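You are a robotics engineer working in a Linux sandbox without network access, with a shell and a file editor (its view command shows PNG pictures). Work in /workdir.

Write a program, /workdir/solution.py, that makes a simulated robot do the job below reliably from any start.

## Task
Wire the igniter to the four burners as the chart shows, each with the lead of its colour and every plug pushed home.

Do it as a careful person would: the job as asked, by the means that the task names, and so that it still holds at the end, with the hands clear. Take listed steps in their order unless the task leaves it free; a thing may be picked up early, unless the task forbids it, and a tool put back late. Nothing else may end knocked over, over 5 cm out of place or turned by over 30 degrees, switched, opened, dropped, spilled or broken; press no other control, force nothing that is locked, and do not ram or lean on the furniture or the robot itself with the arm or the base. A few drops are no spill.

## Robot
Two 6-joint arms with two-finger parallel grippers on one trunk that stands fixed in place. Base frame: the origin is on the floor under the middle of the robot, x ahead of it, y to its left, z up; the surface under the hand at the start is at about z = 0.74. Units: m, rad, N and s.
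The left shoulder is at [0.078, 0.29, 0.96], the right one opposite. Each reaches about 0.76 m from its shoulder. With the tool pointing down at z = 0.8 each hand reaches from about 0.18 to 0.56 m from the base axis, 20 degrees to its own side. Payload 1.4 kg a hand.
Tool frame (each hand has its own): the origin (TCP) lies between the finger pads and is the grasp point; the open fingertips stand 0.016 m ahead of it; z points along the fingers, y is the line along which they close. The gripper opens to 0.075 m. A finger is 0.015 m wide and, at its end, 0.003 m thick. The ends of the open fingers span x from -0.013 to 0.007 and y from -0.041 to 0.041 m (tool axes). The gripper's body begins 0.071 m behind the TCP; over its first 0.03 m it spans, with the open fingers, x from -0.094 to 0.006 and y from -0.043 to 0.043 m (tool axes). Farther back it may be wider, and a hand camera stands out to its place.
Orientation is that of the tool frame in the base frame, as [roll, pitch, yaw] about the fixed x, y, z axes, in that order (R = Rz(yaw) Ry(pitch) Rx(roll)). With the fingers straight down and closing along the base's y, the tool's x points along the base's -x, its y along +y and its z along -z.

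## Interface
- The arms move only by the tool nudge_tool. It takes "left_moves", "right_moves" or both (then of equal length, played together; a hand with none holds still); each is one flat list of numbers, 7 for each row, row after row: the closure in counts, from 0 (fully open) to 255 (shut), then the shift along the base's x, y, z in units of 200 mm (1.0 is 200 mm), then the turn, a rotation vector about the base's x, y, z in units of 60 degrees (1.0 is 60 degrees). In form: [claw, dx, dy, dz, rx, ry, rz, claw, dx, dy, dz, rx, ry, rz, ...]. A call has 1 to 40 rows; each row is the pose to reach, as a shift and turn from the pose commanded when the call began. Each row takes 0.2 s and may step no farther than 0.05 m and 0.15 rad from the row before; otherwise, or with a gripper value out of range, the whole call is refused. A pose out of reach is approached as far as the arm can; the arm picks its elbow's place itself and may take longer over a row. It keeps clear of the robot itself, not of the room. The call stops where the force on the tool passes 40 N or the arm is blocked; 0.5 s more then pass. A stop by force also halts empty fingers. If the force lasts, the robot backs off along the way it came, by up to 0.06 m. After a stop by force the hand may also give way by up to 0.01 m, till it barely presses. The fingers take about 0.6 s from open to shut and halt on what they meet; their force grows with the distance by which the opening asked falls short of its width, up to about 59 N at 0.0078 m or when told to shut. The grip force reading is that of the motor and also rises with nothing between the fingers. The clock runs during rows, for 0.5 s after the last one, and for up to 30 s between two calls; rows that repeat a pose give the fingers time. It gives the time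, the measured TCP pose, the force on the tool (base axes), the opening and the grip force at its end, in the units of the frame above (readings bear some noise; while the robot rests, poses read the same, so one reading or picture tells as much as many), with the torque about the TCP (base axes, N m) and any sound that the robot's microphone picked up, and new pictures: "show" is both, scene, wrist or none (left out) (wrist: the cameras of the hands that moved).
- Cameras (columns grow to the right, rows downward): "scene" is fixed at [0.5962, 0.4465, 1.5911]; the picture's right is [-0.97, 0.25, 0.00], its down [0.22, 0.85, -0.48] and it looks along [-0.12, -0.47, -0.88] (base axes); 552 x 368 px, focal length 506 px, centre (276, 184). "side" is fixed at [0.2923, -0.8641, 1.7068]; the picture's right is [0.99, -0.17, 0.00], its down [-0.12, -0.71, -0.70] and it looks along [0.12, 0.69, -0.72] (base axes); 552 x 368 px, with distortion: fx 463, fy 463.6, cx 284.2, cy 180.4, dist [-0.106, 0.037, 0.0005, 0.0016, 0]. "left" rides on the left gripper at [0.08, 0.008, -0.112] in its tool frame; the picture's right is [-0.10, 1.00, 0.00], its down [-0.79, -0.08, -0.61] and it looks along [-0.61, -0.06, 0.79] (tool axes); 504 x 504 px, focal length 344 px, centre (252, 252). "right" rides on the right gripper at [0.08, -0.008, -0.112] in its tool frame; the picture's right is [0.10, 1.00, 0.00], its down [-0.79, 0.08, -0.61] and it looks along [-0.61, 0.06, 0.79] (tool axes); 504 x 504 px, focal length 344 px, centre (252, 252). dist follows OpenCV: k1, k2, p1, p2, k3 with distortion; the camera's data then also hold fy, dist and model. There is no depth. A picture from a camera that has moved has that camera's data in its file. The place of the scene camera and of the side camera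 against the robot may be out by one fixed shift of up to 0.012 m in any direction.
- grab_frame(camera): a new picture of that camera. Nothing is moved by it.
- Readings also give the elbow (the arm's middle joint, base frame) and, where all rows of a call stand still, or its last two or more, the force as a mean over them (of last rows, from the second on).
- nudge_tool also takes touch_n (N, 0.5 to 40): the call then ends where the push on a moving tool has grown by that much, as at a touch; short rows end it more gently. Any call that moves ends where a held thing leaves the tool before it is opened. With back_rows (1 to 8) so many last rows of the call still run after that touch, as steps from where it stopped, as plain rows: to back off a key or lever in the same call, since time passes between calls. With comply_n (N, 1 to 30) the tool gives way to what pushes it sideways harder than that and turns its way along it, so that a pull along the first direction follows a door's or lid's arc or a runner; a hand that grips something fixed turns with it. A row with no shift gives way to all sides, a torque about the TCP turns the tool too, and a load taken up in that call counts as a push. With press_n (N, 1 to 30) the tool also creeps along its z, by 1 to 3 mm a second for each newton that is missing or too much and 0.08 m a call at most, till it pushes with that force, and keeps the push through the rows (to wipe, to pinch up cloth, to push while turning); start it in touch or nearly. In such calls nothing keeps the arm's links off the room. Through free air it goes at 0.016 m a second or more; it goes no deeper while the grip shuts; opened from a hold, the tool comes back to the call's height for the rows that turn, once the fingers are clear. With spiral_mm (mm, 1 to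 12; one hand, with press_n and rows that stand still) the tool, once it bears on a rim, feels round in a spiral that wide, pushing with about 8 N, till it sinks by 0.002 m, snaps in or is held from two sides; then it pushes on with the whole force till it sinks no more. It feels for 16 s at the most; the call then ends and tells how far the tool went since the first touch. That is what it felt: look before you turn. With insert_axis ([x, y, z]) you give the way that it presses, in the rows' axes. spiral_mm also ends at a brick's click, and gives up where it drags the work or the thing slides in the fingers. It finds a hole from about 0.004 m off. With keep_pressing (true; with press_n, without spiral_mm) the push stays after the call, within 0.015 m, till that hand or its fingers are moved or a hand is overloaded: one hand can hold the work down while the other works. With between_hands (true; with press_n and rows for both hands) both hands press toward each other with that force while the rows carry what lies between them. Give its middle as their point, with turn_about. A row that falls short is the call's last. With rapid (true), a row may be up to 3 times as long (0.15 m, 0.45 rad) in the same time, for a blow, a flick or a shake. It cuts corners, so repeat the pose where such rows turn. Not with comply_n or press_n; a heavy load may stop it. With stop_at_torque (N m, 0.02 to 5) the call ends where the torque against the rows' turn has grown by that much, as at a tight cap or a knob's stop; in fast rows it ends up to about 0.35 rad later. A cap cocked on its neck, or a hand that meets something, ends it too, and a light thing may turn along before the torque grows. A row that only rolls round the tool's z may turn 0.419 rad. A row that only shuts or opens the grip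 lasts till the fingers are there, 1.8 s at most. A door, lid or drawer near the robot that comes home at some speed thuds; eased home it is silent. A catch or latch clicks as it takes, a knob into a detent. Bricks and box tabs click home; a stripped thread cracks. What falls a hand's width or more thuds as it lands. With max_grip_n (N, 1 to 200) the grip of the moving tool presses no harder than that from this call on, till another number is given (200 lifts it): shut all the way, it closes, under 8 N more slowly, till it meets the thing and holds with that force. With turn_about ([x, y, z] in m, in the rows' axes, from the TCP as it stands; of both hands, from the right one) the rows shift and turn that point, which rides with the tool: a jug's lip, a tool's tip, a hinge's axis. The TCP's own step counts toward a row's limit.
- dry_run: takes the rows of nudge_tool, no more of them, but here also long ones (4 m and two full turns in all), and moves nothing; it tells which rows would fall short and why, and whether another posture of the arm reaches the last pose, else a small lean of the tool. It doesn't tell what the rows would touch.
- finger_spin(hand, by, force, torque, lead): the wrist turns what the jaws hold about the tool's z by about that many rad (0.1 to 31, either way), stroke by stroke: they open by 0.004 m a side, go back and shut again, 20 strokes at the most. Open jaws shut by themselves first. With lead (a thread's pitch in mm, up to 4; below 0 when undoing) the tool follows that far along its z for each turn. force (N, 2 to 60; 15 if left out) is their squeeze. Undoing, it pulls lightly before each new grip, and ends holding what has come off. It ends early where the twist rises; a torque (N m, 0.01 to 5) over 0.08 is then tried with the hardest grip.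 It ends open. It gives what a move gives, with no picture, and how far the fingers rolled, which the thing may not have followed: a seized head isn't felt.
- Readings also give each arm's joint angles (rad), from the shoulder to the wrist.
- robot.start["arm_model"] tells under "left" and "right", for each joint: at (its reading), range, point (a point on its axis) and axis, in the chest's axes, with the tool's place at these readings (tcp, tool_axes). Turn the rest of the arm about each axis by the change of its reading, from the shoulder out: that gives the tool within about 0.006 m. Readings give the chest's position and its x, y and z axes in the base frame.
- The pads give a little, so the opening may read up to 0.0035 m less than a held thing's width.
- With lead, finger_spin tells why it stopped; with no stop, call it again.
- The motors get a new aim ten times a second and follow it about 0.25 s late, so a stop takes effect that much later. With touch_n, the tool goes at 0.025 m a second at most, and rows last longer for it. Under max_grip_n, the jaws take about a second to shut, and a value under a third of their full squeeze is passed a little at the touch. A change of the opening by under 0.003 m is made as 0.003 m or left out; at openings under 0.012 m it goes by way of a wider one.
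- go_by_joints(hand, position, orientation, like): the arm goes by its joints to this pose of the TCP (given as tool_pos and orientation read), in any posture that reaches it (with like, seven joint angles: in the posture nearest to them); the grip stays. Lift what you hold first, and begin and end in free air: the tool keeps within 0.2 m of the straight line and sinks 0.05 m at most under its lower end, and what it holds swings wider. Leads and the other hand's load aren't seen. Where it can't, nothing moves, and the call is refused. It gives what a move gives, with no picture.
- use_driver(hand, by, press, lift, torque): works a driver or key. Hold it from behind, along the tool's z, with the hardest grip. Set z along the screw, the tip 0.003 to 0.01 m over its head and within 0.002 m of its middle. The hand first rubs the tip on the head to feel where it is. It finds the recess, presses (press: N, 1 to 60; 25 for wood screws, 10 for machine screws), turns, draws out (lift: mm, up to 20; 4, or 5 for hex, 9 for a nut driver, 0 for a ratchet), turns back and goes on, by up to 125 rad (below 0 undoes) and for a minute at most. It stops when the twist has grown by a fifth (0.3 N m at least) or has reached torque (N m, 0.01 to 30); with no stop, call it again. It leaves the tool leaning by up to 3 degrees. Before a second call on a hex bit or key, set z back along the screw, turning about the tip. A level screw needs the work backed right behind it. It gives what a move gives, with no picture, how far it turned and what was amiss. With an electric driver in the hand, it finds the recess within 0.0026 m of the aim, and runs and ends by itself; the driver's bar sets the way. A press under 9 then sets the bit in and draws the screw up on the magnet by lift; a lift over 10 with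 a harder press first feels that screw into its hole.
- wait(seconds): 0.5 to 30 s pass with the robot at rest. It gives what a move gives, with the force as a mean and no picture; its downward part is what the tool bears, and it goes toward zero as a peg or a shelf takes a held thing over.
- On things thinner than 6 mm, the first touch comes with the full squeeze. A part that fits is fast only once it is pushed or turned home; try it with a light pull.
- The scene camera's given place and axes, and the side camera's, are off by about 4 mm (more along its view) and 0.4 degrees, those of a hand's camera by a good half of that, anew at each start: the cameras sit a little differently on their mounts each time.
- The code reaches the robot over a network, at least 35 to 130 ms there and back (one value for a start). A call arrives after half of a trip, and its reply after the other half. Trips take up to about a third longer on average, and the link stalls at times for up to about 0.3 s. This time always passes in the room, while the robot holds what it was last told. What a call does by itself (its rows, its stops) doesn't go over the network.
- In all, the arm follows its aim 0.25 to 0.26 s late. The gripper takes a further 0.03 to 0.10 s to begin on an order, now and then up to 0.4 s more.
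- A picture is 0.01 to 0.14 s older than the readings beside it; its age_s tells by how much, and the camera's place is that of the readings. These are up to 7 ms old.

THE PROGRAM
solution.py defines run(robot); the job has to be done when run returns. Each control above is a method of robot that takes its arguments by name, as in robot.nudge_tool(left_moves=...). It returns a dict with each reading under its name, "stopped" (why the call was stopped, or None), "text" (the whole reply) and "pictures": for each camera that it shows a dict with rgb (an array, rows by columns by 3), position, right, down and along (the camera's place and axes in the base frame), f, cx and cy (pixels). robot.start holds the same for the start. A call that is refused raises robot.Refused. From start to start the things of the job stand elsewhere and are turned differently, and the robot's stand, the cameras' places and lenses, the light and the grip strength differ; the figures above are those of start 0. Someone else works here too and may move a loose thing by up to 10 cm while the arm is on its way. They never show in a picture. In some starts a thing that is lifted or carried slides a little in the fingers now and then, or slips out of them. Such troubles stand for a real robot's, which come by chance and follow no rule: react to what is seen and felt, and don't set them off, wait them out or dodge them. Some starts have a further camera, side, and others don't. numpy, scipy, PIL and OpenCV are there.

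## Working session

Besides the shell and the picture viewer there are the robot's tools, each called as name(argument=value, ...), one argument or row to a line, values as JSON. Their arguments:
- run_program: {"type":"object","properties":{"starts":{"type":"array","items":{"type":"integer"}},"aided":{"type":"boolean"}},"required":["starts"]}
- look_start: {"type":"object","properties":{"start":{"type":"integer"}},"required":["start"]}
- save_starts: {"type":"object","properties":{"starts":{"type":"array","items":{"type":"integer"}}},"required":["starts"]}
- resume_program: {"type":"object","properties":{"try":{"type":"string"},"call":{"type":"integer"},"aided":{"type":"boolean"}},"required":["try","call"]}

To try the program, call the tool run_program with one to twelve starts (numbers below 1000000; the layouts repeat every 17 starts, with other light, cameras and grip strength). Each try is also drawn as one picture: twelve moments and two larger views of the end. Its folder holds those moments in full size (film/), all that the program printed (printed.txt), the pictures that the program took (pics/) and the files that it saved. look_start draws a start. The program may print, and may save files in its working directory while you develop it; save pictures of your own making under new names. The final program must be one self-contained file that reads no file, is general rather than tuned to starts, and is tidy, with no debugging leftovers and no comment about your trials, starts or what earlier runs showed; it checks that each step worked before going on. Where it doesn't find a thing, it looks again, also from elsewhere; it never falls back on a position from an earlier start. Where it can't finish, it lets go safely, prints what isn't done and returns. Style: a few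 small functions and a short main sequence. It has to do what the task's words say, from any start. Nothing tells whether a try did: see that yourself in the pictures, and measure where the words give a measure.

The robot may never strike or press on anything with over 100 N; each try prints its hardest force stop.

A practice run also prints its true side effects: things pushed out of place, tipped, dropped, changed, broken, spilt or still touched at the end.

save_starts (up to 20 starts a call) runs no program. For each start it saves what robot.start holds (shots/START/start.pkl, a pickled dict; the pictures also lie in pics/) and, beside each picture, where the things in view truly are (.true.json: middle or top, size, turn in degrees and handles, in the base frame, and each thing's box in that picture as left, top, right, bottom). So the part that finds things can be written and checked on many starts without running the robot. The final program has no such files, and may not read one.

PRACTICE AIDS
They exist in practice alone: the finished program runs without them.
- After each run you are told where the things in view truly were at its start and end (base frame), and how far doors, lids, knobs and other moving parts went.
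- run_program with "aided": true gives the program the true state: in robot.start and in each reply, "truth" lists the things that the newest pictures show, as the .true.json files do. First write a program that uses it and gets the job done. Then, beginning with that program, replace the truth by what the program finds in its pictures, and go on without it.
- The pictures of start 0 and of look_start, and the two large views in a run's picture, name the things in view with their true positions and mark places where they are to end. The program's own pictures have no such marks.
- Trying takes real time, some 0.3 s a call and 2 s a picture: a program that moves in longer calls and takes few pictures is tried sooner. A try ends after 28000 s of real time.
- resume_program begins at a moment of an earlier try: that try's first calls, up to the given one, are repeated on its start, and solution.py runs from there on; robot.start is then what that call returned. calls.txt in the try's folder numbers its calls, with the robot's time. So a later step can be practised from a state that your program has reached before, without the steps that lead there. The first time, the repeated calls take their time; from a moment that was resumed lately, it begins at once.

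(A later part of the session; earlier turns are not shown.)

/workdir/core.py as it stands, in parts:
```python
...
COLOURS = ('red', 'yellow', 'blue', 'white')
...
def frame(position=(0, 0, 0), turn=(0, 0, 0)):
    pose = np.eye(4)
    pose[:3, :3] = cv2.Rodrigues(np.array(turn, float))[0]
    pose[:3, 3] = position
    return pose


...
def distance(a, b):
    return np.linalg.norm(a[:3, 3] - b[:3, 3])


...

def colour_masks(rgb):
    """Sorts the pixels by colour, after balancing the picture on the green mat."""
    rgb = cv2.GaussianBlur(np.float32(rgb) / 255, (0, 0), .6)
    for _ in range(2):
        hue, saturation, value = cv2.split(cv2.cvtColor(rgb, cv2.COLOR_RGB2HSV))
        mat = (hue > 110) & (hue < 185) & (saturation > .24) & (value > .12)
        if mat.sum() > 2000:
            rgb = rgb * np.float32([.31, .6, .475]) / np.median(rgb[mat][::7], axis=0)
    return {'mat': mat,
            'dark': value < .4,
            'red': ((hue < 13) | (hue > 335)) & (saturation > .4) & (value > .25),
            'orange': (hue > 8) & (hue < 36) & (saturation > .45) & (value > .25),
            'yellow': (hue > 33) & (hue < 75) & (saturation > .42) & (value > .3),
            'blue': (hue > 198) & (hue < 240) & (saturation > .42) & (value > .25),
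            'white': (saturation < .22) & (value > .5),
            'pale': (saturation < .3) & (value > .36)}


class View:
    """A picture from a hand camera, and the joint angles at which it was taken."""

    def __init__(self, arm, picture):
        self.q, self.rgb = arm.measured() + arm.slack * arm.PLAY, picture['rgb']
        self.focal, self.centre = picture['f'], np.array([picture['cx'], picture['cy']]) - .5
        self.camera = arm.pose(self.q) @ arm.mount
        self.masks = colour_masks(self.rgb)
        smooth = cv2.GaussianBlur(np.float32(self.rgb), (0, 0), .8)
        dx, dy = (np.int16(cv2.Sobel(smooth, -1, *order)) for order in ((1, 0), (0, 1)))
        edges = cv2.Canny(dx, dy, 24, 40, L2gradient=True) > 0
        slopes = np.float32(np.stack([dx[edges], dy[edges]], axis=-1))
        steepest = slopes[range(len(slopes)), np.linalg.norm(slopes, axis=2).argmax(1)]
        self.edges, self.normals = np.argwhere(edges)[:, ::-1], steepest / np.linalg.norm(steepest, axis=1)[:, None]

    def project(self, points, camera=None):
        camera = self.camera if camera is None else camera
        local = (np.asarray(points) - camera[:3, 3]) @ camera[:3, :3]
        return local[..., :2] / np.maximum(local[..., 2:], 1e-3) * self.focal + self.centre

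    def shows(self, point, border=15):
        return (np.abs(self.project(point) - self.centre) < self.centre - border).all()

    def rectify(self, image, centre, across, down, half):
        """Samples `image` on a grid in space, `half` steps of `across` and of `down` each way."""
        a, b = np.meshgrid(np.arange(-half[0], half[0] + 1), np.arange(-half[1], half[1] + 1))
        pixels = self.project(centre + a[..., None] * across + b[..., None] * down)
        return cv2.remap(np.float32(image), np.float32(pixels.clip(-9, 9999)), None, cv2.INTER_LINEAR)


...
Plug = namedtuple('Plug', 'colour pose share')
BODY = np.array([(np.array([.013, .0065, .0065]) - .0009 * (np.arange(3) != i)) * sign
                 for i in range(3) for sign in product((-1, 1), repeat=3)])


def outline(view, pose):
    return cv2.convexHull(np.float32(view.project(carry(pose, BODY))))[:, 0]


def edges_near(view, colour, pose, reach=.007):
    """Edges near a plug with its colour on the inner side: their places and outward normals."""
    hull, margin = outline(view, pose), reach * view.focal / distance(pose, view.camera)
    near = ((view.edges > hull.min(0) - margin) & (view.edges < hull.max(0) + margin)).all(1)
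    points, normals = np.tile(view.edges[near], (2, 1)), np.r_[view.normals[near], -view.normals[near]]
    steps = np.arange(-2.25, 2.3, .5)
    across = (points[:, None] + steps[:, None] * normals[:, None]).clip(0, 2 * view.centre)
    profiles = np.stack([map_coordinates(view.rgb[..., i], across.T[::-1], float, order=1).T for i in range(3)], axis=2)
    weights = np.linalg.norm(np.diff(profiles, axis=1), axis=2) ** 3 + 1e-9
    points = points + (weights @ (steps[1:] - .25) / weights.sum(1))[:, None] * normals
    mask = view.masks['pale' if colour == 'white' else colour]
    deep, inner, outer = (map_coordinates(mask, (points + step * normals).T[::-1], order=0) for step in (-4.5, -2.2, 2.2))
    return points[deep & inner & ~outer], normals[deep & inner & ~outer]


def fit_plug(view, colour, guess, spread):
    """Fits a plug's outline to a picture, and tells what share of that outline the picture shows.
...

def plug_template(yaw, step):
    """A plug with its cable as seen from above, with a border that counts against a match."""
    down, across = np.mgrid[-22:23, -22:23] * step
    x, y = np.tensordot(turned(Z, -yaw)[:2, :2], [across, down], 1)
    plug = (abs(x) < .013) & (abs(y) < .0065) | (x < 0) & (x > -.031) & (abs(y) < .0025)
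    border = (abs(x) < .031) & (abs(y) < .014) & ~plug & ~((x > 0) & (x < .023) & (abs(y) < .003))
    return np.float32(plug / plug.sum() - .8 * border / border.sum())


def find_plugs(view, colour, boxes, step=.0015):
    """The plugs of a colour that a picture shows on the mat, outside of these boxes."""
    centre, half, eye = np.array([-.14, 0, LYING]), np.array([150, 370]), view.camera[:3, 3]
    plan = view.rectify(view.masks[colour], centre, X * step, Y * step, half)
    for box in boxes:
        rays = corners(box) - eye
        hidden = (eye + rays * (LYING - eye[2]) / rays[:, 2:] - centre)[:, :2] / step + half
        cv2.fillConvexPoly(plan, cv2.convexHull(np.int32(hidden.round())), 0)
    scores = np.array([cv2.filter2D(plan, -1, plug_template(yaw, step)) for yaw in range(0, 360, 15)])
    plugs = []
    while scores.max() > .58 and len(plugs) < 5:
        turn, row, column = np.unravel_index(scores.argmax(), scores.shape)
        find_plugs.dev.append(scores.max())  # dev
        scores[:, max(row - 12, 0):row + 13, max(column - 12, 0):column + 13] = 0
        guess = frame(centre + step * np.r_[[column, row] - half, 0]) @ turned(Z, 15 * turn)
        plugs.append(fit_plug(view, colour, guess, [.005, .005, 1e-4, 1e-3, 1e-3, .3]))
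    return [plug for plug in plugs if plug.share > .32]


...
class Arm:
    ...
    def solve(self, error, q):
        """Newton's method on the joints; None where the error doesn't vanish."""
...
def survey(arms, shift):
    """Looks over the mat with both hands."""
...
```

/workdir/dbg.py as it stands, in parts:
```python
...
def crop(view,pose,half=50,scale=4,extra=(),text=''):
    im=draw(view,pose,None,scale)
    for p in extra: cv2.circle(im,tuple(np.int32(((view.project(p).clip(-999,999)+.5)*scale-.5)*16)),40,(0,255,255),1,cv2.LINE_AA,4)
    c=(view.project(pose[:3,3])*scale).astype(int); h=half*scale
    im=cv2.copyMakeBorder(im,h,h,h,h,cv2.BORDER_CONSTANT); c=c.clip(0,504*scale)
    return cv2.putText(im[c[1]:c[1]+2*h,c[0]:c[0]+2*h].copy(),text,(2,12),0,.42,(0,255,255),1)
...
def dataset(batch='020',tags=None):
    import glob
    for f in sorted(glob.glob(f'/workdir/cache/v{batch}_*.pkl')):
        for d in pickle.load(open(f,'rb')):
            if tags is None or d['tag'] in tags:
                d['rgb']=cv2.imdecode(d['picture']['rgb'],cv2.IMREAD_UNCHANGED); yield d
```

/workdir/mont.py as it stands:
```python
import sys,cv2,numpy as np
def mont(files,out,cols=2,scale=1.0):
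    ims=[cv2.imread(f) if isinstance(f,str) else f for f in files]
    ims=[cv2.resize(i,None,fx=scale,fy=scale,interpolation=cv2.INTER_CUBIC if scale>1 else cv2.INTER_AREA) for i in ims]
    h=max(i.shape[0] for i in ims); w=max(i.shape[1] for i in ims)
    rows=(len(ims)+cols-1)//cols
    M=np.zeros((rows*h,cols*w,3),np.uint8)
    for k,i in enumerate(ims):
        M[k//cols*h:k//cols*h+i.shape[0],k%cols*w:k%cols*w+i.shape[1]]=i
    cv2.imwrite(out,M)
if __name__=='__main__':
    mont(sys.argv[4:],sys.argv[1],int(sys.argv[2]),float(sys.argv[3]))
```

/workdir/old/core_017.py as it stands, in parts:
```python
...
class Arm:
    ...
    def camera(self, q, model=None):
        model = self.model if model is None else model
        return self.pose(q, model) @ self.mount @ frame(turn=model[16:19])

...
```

View /workdir/runs/020_start44/film.png

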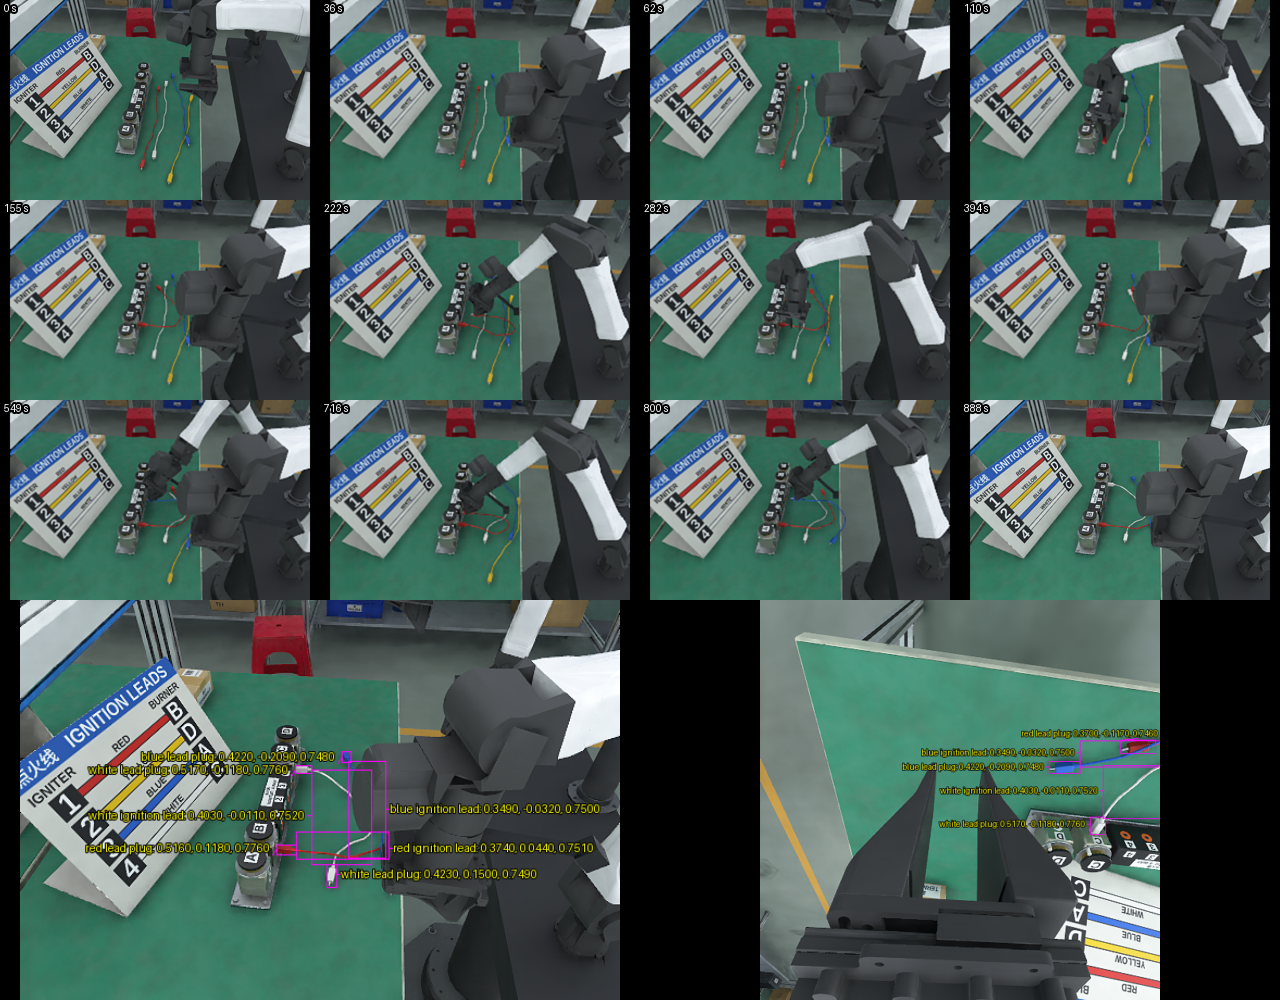

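```bash
cd /workdir && grep -e survey -e JOB -e SETB -e stopped runs/020_start44/log.txt | cut -c1-210; grep -h -A2 -B4 -e "hard 20 -1.1 None" runs/020_start34/log.txt | cut -c1-200;  grep -h -A2 -B4 -e "hard 20 -0.2 None" runs/020_start42/log.txt | cut -c1-200; cat runs/020_*/log.txt | grep -e stopped -e REVOKED | cut -c1-120 | sed 's/.*t=[0-9.]*//; s/row [0-9]*//' | sort | uniq -c
```

```text
survey 39 b(-188,154,105) 0.64 y(-198,-80,-99) 0.75 b(-103,-231,-78) 0.69 y(-134,309,81) 0.84 w(-78,-168,-91) 0.76 w(-73,226,89) 0.81 r(-47,-126,-91) 0.71 r(-38,267,89) 0.78
JOB left red (-38.1,266.8,-29.5|y89 p-0 r-0) (41, 0, -12) 1
survey 66 b(-187,155,105) 0.56 y(-198,-80,-99) 0.78 y(-134,309,82) 0.89 b(-103,-231,-78) 0.69 w(-78,-169,-91) 0.77 w(-73,226,87) 0.82 r(-46,-132,-56) 0.76
JOB left red (-46.1,-131.8,-29.5|y-56 p0 r0) (41, 0, 0) 2
SETBACK the plug does not go home
survey 112 b(-187,154,103) 0.54 y(-198,-80,-99) 0.76 b(-103,-230,-77) 0.73 y(-134,309,81) 0.89 r(-107,-115,-63) 0.73 w(-78,-168,-91) 0.80 w(-73,226,86) 0.83
JOB left white (-72.8,225.9,-29.5|y86 p-0 r-0) (35, 0, 0) 5
SETBACK the plug does not go home
survey 160 b(-187,153,102) 0.67 y(-198,-80,-99) 0.79 b(-104,-230,-78) 0.76 r(-111,-128,-85) 0.76 y(-134,309,82) 0.84 w(-107,229,89) 0.69 w(-99,-111,-63) 0.57
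JOB left white (-99.2,-111.1,-29.5|y-63 p-0 r0) (41, -25, 0) 6
survey 189 b(-188,154,100) 0.71 y(-198,-80,-99) 0.74 y(-134,309,82) 0.87 b(-104,-228,-76) 0.65 r(-112,-131,-61) 0.75 w(-104,157,92) 0.82
JOB right white (-103.7,157.0,-29.5|y92 p0 r0) (41, 0, 0) 5
SETBACK the plug is no longer there
survey 202 b(-188,154,100) 0.71 y(-198,-79,-99) 0.77 b(-104,-228,-76) 0.69 y(-134,309,81) 0.85 r(-112,-131,-61) 0.73 w(-103,157,92) 0.84
JOB right blue (-104.1,-228.0,-29.5|y-76 p-0 r0) (41, 0, 0) 4
SETBACK the plug does not go home
survey 249 b(-194,130,91) 0.68 y(-228,-66,-89) 0.72 b(-133,-237,-65) 0.63 y(-134,308,81) 0.89 r(-111,-133,-64) 0.71 w(-103,153,92) 0.81
JOB left red (-110.7,-133.1,-29.5|y-64 p-0 r0) (41, 0, 0) 2
SETBACK the plug does not go home
survey 296 b(-199,133,74) 0.59 y(-228,-66,-87) 0.62 r(-158,-117,-69) 0.74 b(-133,-237,-65) 0.69 y(-134,308,81) 0.87 w(-104,149,92) 0.80
JOB left blue (-132.9,-237.2,-29.5|y-65 p-0 r0) (41, 0, 0) 4
SETBACK the plug does not go home
survey 344 b(-211,158,104) 0.56 b(-106,-210,-72) 0.73 w(-103,150,92) 0.80 w(-40,-102,-14) 0.32
JOB right white (-39.6,-101.5,-29.5|y-14 p0 r0) (41, 25, 0) 5
SETBACK the plug is no longer there
  spot [ 0.  -0.6 -0.3]
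  hold 206 (-1.6,-0.3,0.2|y0 p-0 r1) 0.57 w 0.0115 [([440, 186, 776], -91.0, 91), ([297, -103, 747], -179.0, 89)]
  aimed (-29.8,-0.1,-0.4|y-0 p-0 r0)
  light -4.7 (-17.7,1.1,0.1|y-0 p-0 r0) [-3.8, -0.1, -2.2]
  hard 20 -1.1 None [-0.9, 0.2, 1.4]
  pull -28.7 None [0.1, -0.9, 0.3]
  calibrate [0] before 0.2 rms 0.25
  spot [ 0.   0.2 -0. ]
  hold 176 (-1.0,0.3,0.0|y-0 p2 r-0) 0.58 w 0.0117 [([310, 39, 749], -6.0, 84), ([441, -236, 777], -90.0, 90)]
  aimed (-29.2,0.1,-0.8|y0 p-0 r-0)
  light -3.5 (-16.5,0.6,0.7|y0 p0 r-0) [-2.7, -0.3, 0.0]
  hard 20 -0.2 None [2.2, 0.8, -1.5]
  pull -34.5 None [-0.5, -0.2, 0.5]
  calibrate [5, 7] before 1.0 rms 0.23
```

```bash
cd /workdir && python - <<'E'
s=open('part1.py').read()
old=s[s.index("def colour_masks"):s.index("class View")]
new='''def colour_masks(rgb):
    """Sorts the pixels by colour, with the gripper's body as grey and the mat for the brightness."""
    rgb = cv2.GaussianBlur(np.float32(rgb), (0, 0), .6)
    hue, saturation, value = cv2.split(cv2.cvtColor(rgb / np.median(rgb[-60:, 100:-100], axis=(0, 1)), cv2.COLOR_RGB2HSV))
    mat = (hue > 110) & (hue < 185) & (saturation > .24)
    value *= .6 / np.median(value[mat]) if mat.sum() > 2000 else .23
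    vivid = (saturation > .28) & (value > .2)
    return {'mat': mat,
            'dark': value < .4,
            'orange': (hue > 8) & (hue < 36) & (saturation > .45) & (value > .25),
            'red': ((hue < 13) | (hue > 335)) & vivid,
            'yellow': (hue > 35) & (hue < 80) & vivid,
            'blue': (hue > 195) & (hue < 245) & vivid,
            'white': (saturation < .2) & (value > .4)}


'''
s=s.replace(old,new)
old=s[s.index("def edges_near"):s.index("def plug_template")]
new='''def edges_near(view, colour, pose, reach=.012):
    """Edges near a plug with its colour on the inner side: their places and outward normals."""
    hull, margin = outline(view, pose), reach * view.focal / distance(pose, view.camera)
    near = ((view.edges > hull.min(0) - margin) & (view.edges < hull.max(0) + margin)).all(1)
    points, normals = np.tile(view.edges[near], (2, 1)), np.r_[view.normals[near], -view.normals[near]]
    steps = np.arange(-2.25, 2.3, .5)
    across = (points[:, None] + steps[:, None] * normals[:, None]).clip(0, 2 * view.centre)
    profiles = np.stack([map_coordinates(view.rgb[..., i], across.T[::-1], float, order=1).T for i in range(3)], axis=2)
    weights = np.linalg.norm(np.diff(profiles, axis=1), axis=2) ** 3 + 1e-9
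    points = points + (weights @ (steps[1:] - .25) / weights.sum(1))[:, None] * normals
    deep, inner, outer = (map_coordinates(view.masks[colour], (points + step * normals).T[::-1], order=0) for step in (-4.5, -2.2, 2.5))
    keep = deep & inner & (~outer | (colour == 'white'))
    return points[keep], normals[keep]


def fit_plug(view, colour, guess, spread, tries=5):
    """Fits a plug's outline to a picture, and tells what share of that outline the picture shows.

    `spread` tells how far off each of the guess's six coordinates may be."""
    points, outward = edges_near(view, colour, guess)
    spread = np.array(spread)
    steps = np.repeat([1e-4, 5e-3], 3) / spread

    def pose(x):
        return guess @ frame(x[:3] * spread[:3], x[3:] * spread[3:])

    def misses(x):
        hull = outline(view, pose(x))
        normals = (np.roll(hull, -1, 0) - hull)[:, ::-1] * [1, -1]
        lengths = np.linalg.norm(normals, axis=1) + 1e-9
        normals /= lengths[:, None]
        beyond = points @ normals.T - (normals * hull).sum(1)
        return beyond.max(1), (normals[beyond.argmax(1)] * outward).sum(1) > .85, lengths.sum()

    def share(x, tolerance):
        miss, alike, length = misses(x)
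        return (alike & (np.abs(miss) < tolerance)).sum() / length

    def refined(x):
        for tolerance in (4, 3, 2, 1.5, 1, 1, .7, .7, .7):
            miss, alike, _ = misses(x)
            slopes = np.transpose([(misses(x + step * unit)[0] - miss) / step for step, unit in zip(steps, np.eye(6))])
            weighted = slopes.T * alike / (1 + (miss / tolerance) ** 2) ** 2 / (2 * tolerance) ** 2
            x = x - np.linalg.solve(weighted @ slopes + np.eye(6), weighted @ miss + x)
        return x

    starts = sorted(np.random.default_rng(0).uniform(-2, 2, (60 * tries, 6)), key=lambda x: -share(x, 3))[:tries]
    best = max(map(refined, [np.zeros(6)] + starts), key=lambda x: share(x, .8) - .015 * x @ x)
    return Plug(colour, pose(best), share(best, .8))


'''
s=s.replace(old,new)
open('part1.py','w').write(s)
E
cat part1.py part2.py part3.py > core.py
cat >> dbg.py <<'E'
class _A:
    slack=0;PLAY=0;mount=np.eye(4)
    def measured(s): return 0
    def pose(s,q): return np.eye(4)
def asview(d):
    v=core.View(_A(),{**d['picture'],'rgb':d['rgb']}); v.camera=d['camera']; return v
def truepos(d):
    o=np.array([.48 if d['rail'][0]<.505 else .53,round(d['rail'][1]/.05)*.05,.776])
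    return [(t['name'].split()[0],np.array(t['centre'])-o,t['tilt']-90) for t in d['truth'] if t['name'].endswith('plug')]
E
cat > t12.py <<'E'
from dbg import *
from core import *
import sys,time
tag=sys.argv[1]; S=eval(sys.argv[2]); rows=[]; ims=[]; t0=time.time()
for i,d in enumerate(dataset(sys.argv[3] if len(sys.argv)>3 else '020',[tag])):
    if tag=='hold' and i%3 and d['share']>.35: continue
    v=asview(d); p=fit_plug(v,d['colour'],d['guess'],S)
    T=[t for t in truepos(d) if t[0]==d['colour']]
    if not T: continue
    t=min(T,key=lambda t:np.linalg.norm(t[1]-p.pose[:3,3])); e=(p.pose[:3,3]-t[1])*1e3@p.pose[:3,:3]
    pitch=np.degrees(np.arcsin(p.pose[2,0])); roll=np.degrees(np.arcsin(p.pose[2,1]))
    rows.append([p.share,*e,pitch-t[2],roll,COLOURS.index(d['colour'])])
    im=crop(v,p.pose,45,2,text=f"{d['start']}.{d['n']} {p.share:.2f} r{roll:.0f}"); cv2.putText(im,' '.join(f'{x:.0f}' for x in e)+f' p{pitch:.0f}/{t[2]}',(2,175),0,.42,(0,255,255))
    ims.append((p.share-abs(pitch-t[2])*.03-abs(roll)*.005,im))
rows=np.array(rows); print(len(rows),time.time()-t0); print(np.percentile(rows,[0,5,50,95,100],axis=0).round(2)); print([np.percentile(rows[rows[:,-1]==c,0],[0,10,50]).round(2) for c in range(4)])
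mont([x[1] for x in sorted(ims,key=lambda x:x[0])[:32]],'v/a.png',8)
E
python t12.py near '[.003,.003,.003,.35,.08,.1]'
```

```text
120 31.86801314353943
[[  0.3    0.38  -2.43  -2.51  -6.3  -20.1    0.  ]
 [  0.54   1.05  -1.98  -0.89  -1.22  -2.8    0.  ]
 [  0.86   3.42  -0.08   0.68   0.24  -0.09   2.  ]
 [  1.     5.93   1.7    2.71   3.23   7.76   3.  ]
 [  1.06   9.01   2.13   3.15  14.41  36.32   3.  ]]
[array([0.52, 0.67, 0.88]), array([0.45, 0.64, 0.88]), array([0.3 , 0.62, 0.84]), array([0.48, 0.62, 0.82])]
```

View /workdir/v/a.png

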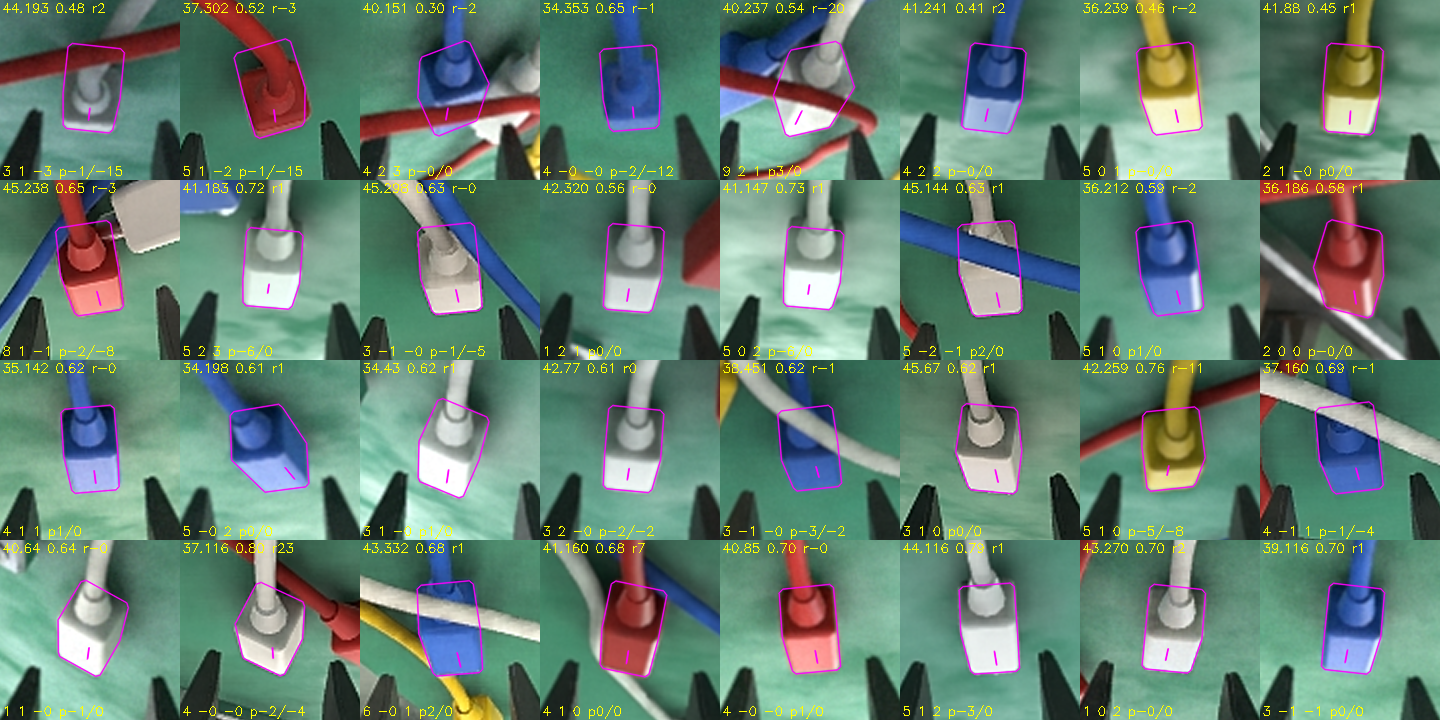

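```bash
cd /workdir && (python t12.py near '[.003,.003,.003,.35,.14,.1]'; cp v/a.png v/b.png;  python t12.py hold '[.003,.001,.004,.03,.1,.02]') 2>&1; python -c "
import cv2;a=cv2.imread('v/a.png');b=cv2.imread('v/b.png');cv2.imwrite('v/c.png',cv2.vconcat([b[:360],a]))"
```

```text
120 32.034308195114136
[[  0.31   0.37  -2.42  -1.47  -9.85 -19.89   0.  ]
 [  0.6    1.1   -1.99  -0.62  -1.58  -2.83   0.  ]
 [  0.86   3.47  -0.06   0.74   0.14  -0.06   2.  ]
 [  1.     6.22   1.66   2.73   2.     7.76   3.  ]
 [  1.06   8.79   2.07   3.31   4.69  36.4    3.  ]]
[array([0.58, 0.71, 0.88]), array([0.46, 0.68, 0.87]), array([0.31, 0.61, 0.84]), array([0.51, 0.62, 0.84])]
163 51.73549747467041
[[ 0.43 -0.53 -1.59 -1.83 -8.78 -2.04  0.  ]
 [ 0.56  0.85 -0.92 -1.2  -6.69 -0.71  0.  ]
 [ 0.69  3.09 -0.2  -0.29 -0.34  0.13  2.  ]
 [ 0.87  5.89  0.58  0.91  0.89  0.85  3.  ]
 [ 0.95  6.77  1.36  1.37  3.6   2.3   3.  ]]
[array([0.56, 0.59, 0.68]), array([0.46, 0.6 , 0.69]), array([0.43, 0.58, 0.67]), array([0.55, 0.6 , 0.74])]
```

View /workdir/v/c.png

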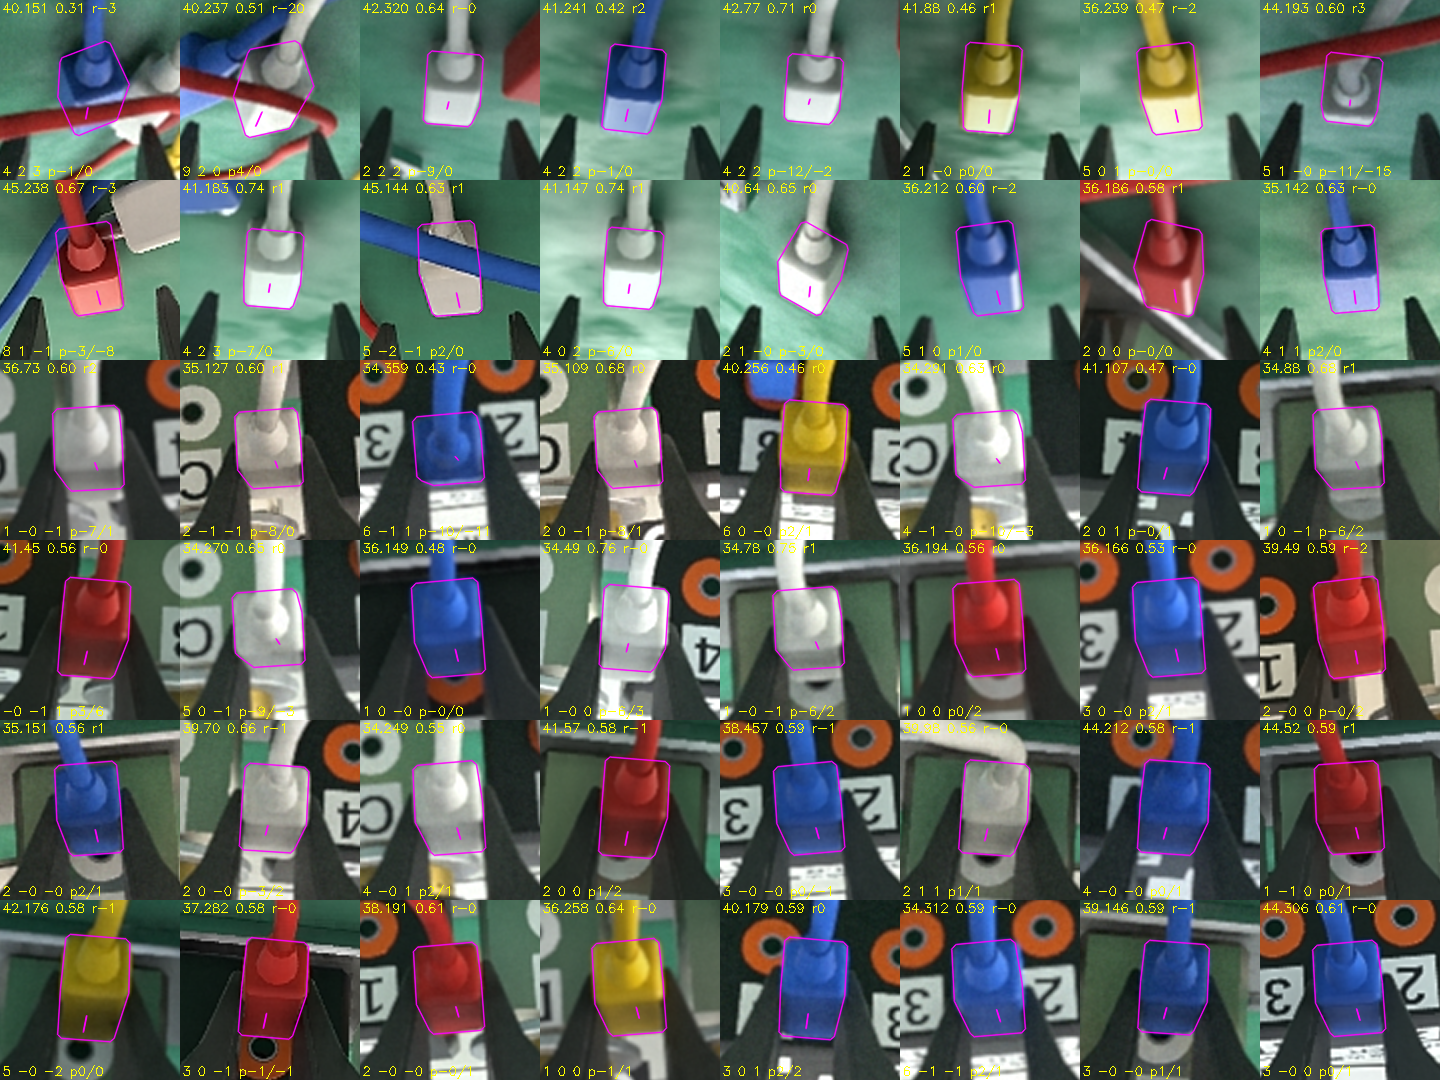

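```bash
cd /workdir && python - <<'E'
s=open('part1.py').read()
old=s[s.index("    keep = deep & inner"):s.index("def fit_plug")]
s=s.replace(old,"    return points[deep & inner & ~outer], normals[deep & inner & ~outer]\n\n\n")
open('part1.py','w').write(s)
E
cat part1.py part2.py part3.py > core.py; sed -i "s/rows.append(\[p.share/o=np.linalg.inv(d['guess'])@p.pose\n    if tag=='hold' and (abs(o[2,3])>.003 or abs(o[2,0])>.08): print(d['start'],d['n'],d['colour'],desc(o),round(pitch-t[2]),end='; ')\n    rows.append([p.share/" t12.py; (python t12.py near '[.003,.003,.003,.35,.12,.1]'; cp v/a.png v/b.png;  python t12.py hold '[.003,.001,.004,.03,.07,.02]') 2>&1; python -c "
import cv2;a=cv2.imread('v/a.png');b=cv2.imread('v/b.png');cv2.imwrite('v/c.png',cv2.vconcat([b[:360],a[:360]]))"
```

```text
120 30.868730306625366
[[  0.17   0.33  -2.42  -1.46  -1.97 -34.86   0.  ]
 [  0.31   1.05  -2.04  -0.61  -1.05  -3.02   0.  ]
 [  0.86   3.38  -0.06   0.71   0.28  -0.15   2.  ]
 [  0.99   6.03   1.7    2.71   2.42   9.12   3.  ]
 [  1.06   9.18   3.83   3.58  20.91  36.4    3.  ]]
[array([0.58, 0.68, 0.88]), array([0.45, 0.68, 0.88]), array([0.31, 0.61, 0.84]), array([0.17, 0.28, 0.82])]
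34 135 red (-0.7,-0.6,-6.8|y1 p-0 r-1) -1; 34 312 blue (-1.6,-0.6,-3.1|y1 p1 r0) 0; 37 75 blue (-2.6,0.3,-6.0|y-0 p-1 r2) -1; 39 49 red (-1.0,-0.4,-6.0|y-0 p1 r-2) -2; 40 49 red (-1.8,-0.2,-6.2|y1 p2 r-0) 1; 40 70 white (-1.8,0.0,-5.2|y0 p-1 r0) -3; 43 145 red (-0.9,-0.2,-3.3|y0 p1 r-0) 0; 43 157 red (-1.5,-0.1,-3.1|y0 p1 r0) 0; 43 249 blue (-0.0,-0.1,-3.5|y0 p1 r-1) -1; 163 45.83104729652405
[[ 0.35 -0.52 -1.59 -2.1  -4.66 -2.01  0.  ]
 [ 0.47  0.56 -0.91 -1.2  -2.1  -0.7   0.  ]
 [ 0.67  3.15 -0.2  -0.26 -0.28  0.13  2.  ]
 [ 0.81  5.78  0.57  0.98  1.27  0.82  3.  ]
 [ 0.93  6.59  1.37  2.59  9.61  2.31  3.  ]]
[array([0.47, 0.56, 0.67]), array([0.46, 0.61, 0.69]), array([0.35, 0.56, 0.67]), array([0.43, 0.48, 0.66])]
```

View /workdir/v/c.png

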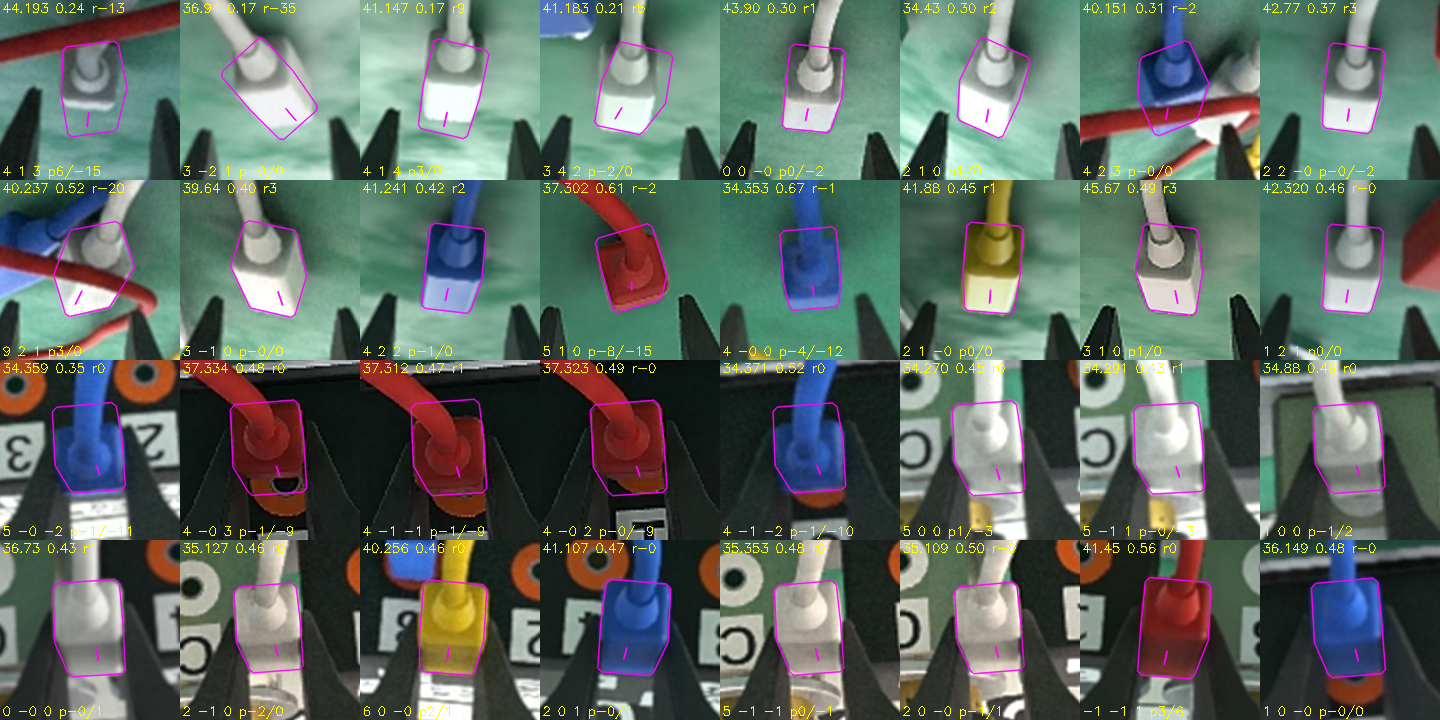

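```bash
cd /workdir && python - <<'E'
s=open('part1.py').read()
old=s[s.index("    deep, inner, outer = "):s.index("def fit_plug")]
s=s.replace(old,"""    inside, outside = view.masks[colour], ~view.masks[colour] | view.masks['mat']
    keep = np.all([map_coordinates(mask, (points + step * normals).T[::-1], order=0)
                   for mask, step in ((inside, -4.5), (inside, -2.2), (outside, 2.5))], axis=0)
    return points[keep], normals[keep]


""").replace("(saturation > .24)\n    value","(saturation > .11)\n    value").replace(".015 * x @ x",".01 * x @ x")
open('part1.py','w').write(s)
E
cat part1.py part2.py part3.py > core.py; (python t12.py near '[.003,.003,.003,.35,.13,.1]' > v/1.txt; cp v/a.png v/b.png;  python t12.py hold '[.003,.001,.004,.03,.1,.02]' | tail -6) 2>&1; cat v/1.txt; python -c "
import cv2;a=cv2.imread('v/a.png');b=cv2.imread('v/b.png');cv2.imwrite('v/c.png',cv2.vconcat([b[:360],a[:360]]))"
```

```text
[[ 0.41 -0.49 -1.58 -1.8  -4.98 -2.04  0.  ]
 [ 0.49  0.61 -0.92 -1.13 -2.53 -0.77  0.  ]
 [ 0.67  3.16 -0.19 -0.21 -0.35  0.14  2.  ]
 [ 0.81  5.92  0.57  0.98  1.1   0.82  3.  ]
 [ 0.94  6.79  1.36  1.37  4.44  2.3   3.  ]]
[array([0.55, 0.58, 0.68]), array([0.48, 0.57, 0.67]), array([0.41, 0.57, 0.66]), array([0.44, 0.5 , 0.66])]
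120 33.553325176239014
[[  0.26   0.38  -2.42  -1.47  -1.34 -19.96   0.  ]
 [  0.54   1.05  -1.98  -0.61  -1.    -2.89   0.  ]
 [  0.86   3.38  -0.11   0.7    0.26  -0.11   2.  ]
 [  0.99   6.22   1.65   2.61   2.12   7.76   3.  ]
 [  1.06   9.19   2.22   3.05   4.8   36.4    3.  ]]
[array([0.58, 0.7 , 0.88]), array([0.46, 0.67, 0.88]), array([0.31, 0.62, 0.84]), array([0.26, 0.57, 0.82])]
```

View /workdir/v/c.png

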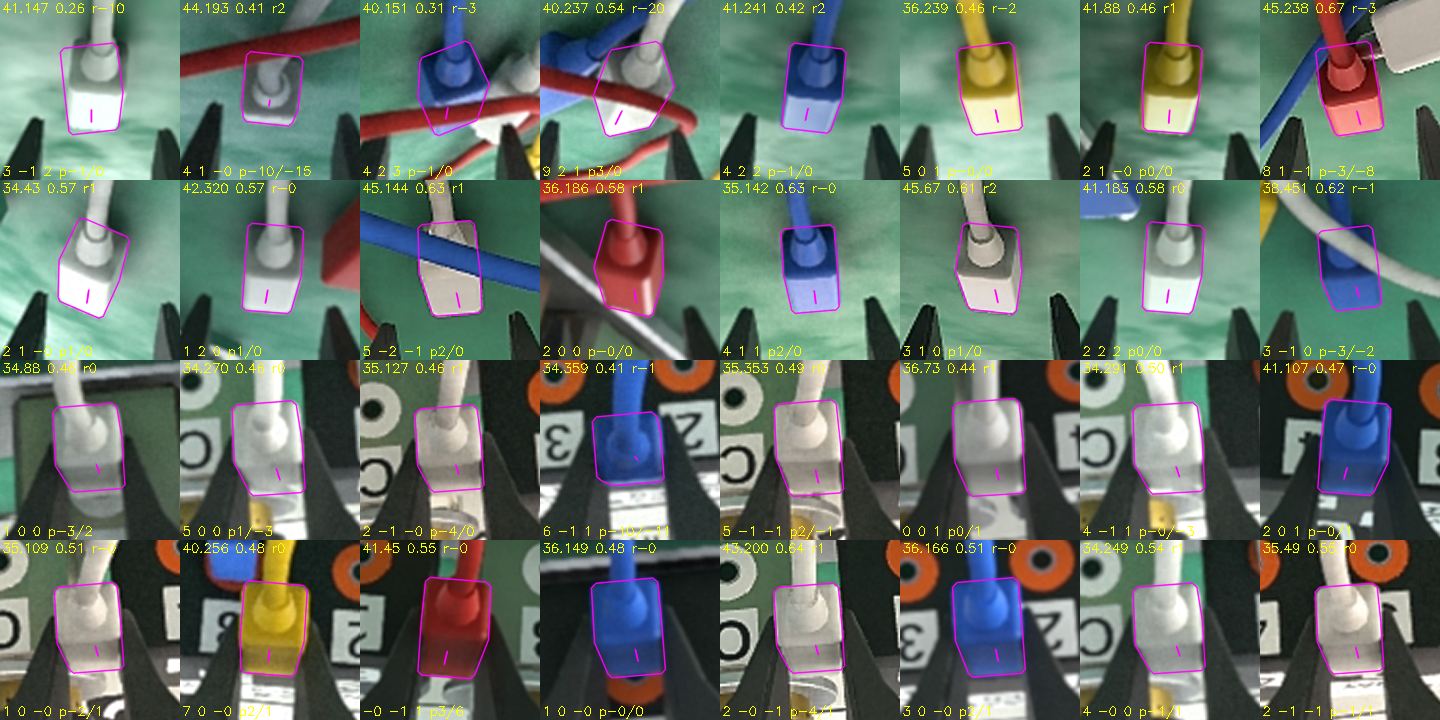

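```bash
cd /workdir && python - <<'E'
s=open('part1.py').read()
s=s.replace("plugs.append(fit_plug(view, colour, guess, [.005, .005, 1e-4, 1e-3, 1e-3, .3]))","plugs.append(fit_plug(view, colour, guess, LOOSE, tries=2))")
s=s.replace("""for i in range(3) for sign in product((-1, 1), repeat=3)])
""","""for i in range(3) for sign in product((-1, 1), repeat=3)])
# How far a plug's six coordinates may be from a guess, on the mat and in the fingers.
LOOSE = np.array([.003, .003, .003, .35, .13, .1])
HELD = np.array([.003, .001, .004, .03, .1, .02])
""").replace('''tells what share of that outline the picture shows.

    `spread` tells how far off each of the guess's six coordinates may be."""''','''tells what share of that outline the picture shows."""''').replace("    spread = np.array(spread)\n","")
open('part1.py','w').write(s)
E
cat part1.py part2.py part3.py > core.py
cat > t13.py <<'E'
from dbg import *
from core import *
import core,sys,time,collections
tag=sys.argv[1]; ims=[]; t0=time.time(); good=[]; bad=[]; seen=collections.defaultdict(lambda:[set(),set(),[]]); k=0
for i,d in enumerate(dataset(sys.argv[2],[tag])):
    k=i//2
    if tag=='survey' and k%3: continue
    v=asview(d); T=truepos(d); key=(d['start'],k if tag=='survey' else i)
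    T=[t for t in T if t[1][2]<-.015 and (tag=='survey' or (t[0]==d['colour'] and np.linalg.norm(t[1]-d['guess'][:3,3])<.03))]
    for t in T: seen[key][0].add((t[0],*t[1].round(2))); seen[key][2].append((v,t))
    for c in (COLOURS if tag=='survey' else [d['colour']]):
        for p in find_plugs(v,c,d.get('boxes',[])):
            if tag=='above' and distance(p.pose,d['guess'])>.03: continue
            t=min([t for t in T if t[0]==c] or [(c,np.ones(3),0)],key=lambda t:np.linalg.norm(t[1]-p.pose[:3,3])); e=np.linalg.norm(t[1]-p.pose[:3,3])
            if e<.016: good.append([p.share,e*1e3,(p.pose[2,3]-t[1][2])*1e3,np.degrees(np.arcsin(p.pose[2,0]))-t[2]]); seen[key][1].add((t[0],*t[1].round(2)))
            else: bad.append(p.share)
            if e>=.016 or p.share<.45 or (tag=='above' and abs(p.pose[2,1])>.25): ims.append(crop(v,p.pose,40,2,text=f"{d['start']}.{d['n']} {p.share:.2f} {'ok' if e<.016 else 'BAD'} r{np.degrees(np.arcsin(p.pose[2,1])):.0f}"))
miss=0
for key,(a,b,vs) in seen.items():
    for m in a-b:
        if any(m[0]==x[0] and np.abs(np.subtract(m[1:],x[1:])).max()<.011 for x in b): continue
        miss+=1; v,t=min([x for x in vs if (x[1][0],*x[1][1].round(2))==m],key=lambda x:np.linalg.norm(x[0].camera[:3,3]-x[1][1])); ims.insert(0,crop(v,frame(t[1])@np.diag([.1,.1,.1,1]),40,2,text=f'{key[0]} MISS {m[0]}'))
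print(len(good),'miss',miss,'bad',np.round(sorted(bad),2),time.time()-t0); print(np.percentile(good,[0,5,50,95,100],axis=0).round(2))
mont(ims[:50],f'v/{tag}.png',10)
E
export OMP_NUM_THREADS=1; python t13.py survey 020 > v/1.txt & python t13.py above 020; wait; cat v/1.txt; python -c "
import cv2;a=cv2.imread('v/survey.png');b=cv2.imread('v/above.png');cv2.imwrite('v/c.png',cv2.vconcat([a,b]))"
```

```text
146 miss 0 bad [] 102.2543876171112
[[ 0.32  1.43 -5.33 -3.31]
 [ 0.36  2.01 -3.45 -1.9 ]
 [ 0.81  5.21 -1.44  1.11]
 [ 0.89 12.64  1.64  4.37]
 [ 1.   15.36  4.36  8.81]]
268 miss 5 bad [0.32 0.32 0.32 0.32 0.32 0.32 0.33 0.33 0.33 0.33 0.33 0.33 0.33 0.33 0.33 0.34 0.34 0.35 0.35 0.35 0.35 0.35 0.36 0.36 0.36 0.37 0.37 0.37 0.38 0.38 0.38 0.38 0.39 0.4  0.4  0.4  0.4  0.41 0.42 0.42 0.42 0.43 0.43
 0.44 0.45 0.45 0.45 0.46] 225.79043841362
[[  0.41   0.6   -8.72 -24.85]
 [  0.64   1.05  -2.7   -3.62]
 [  0.8    1.95   0.24  -0.08]
 [  0.96   4.71   1.46   5.45]
 [  1.1   10.45   3.17  42.4 ]]
```

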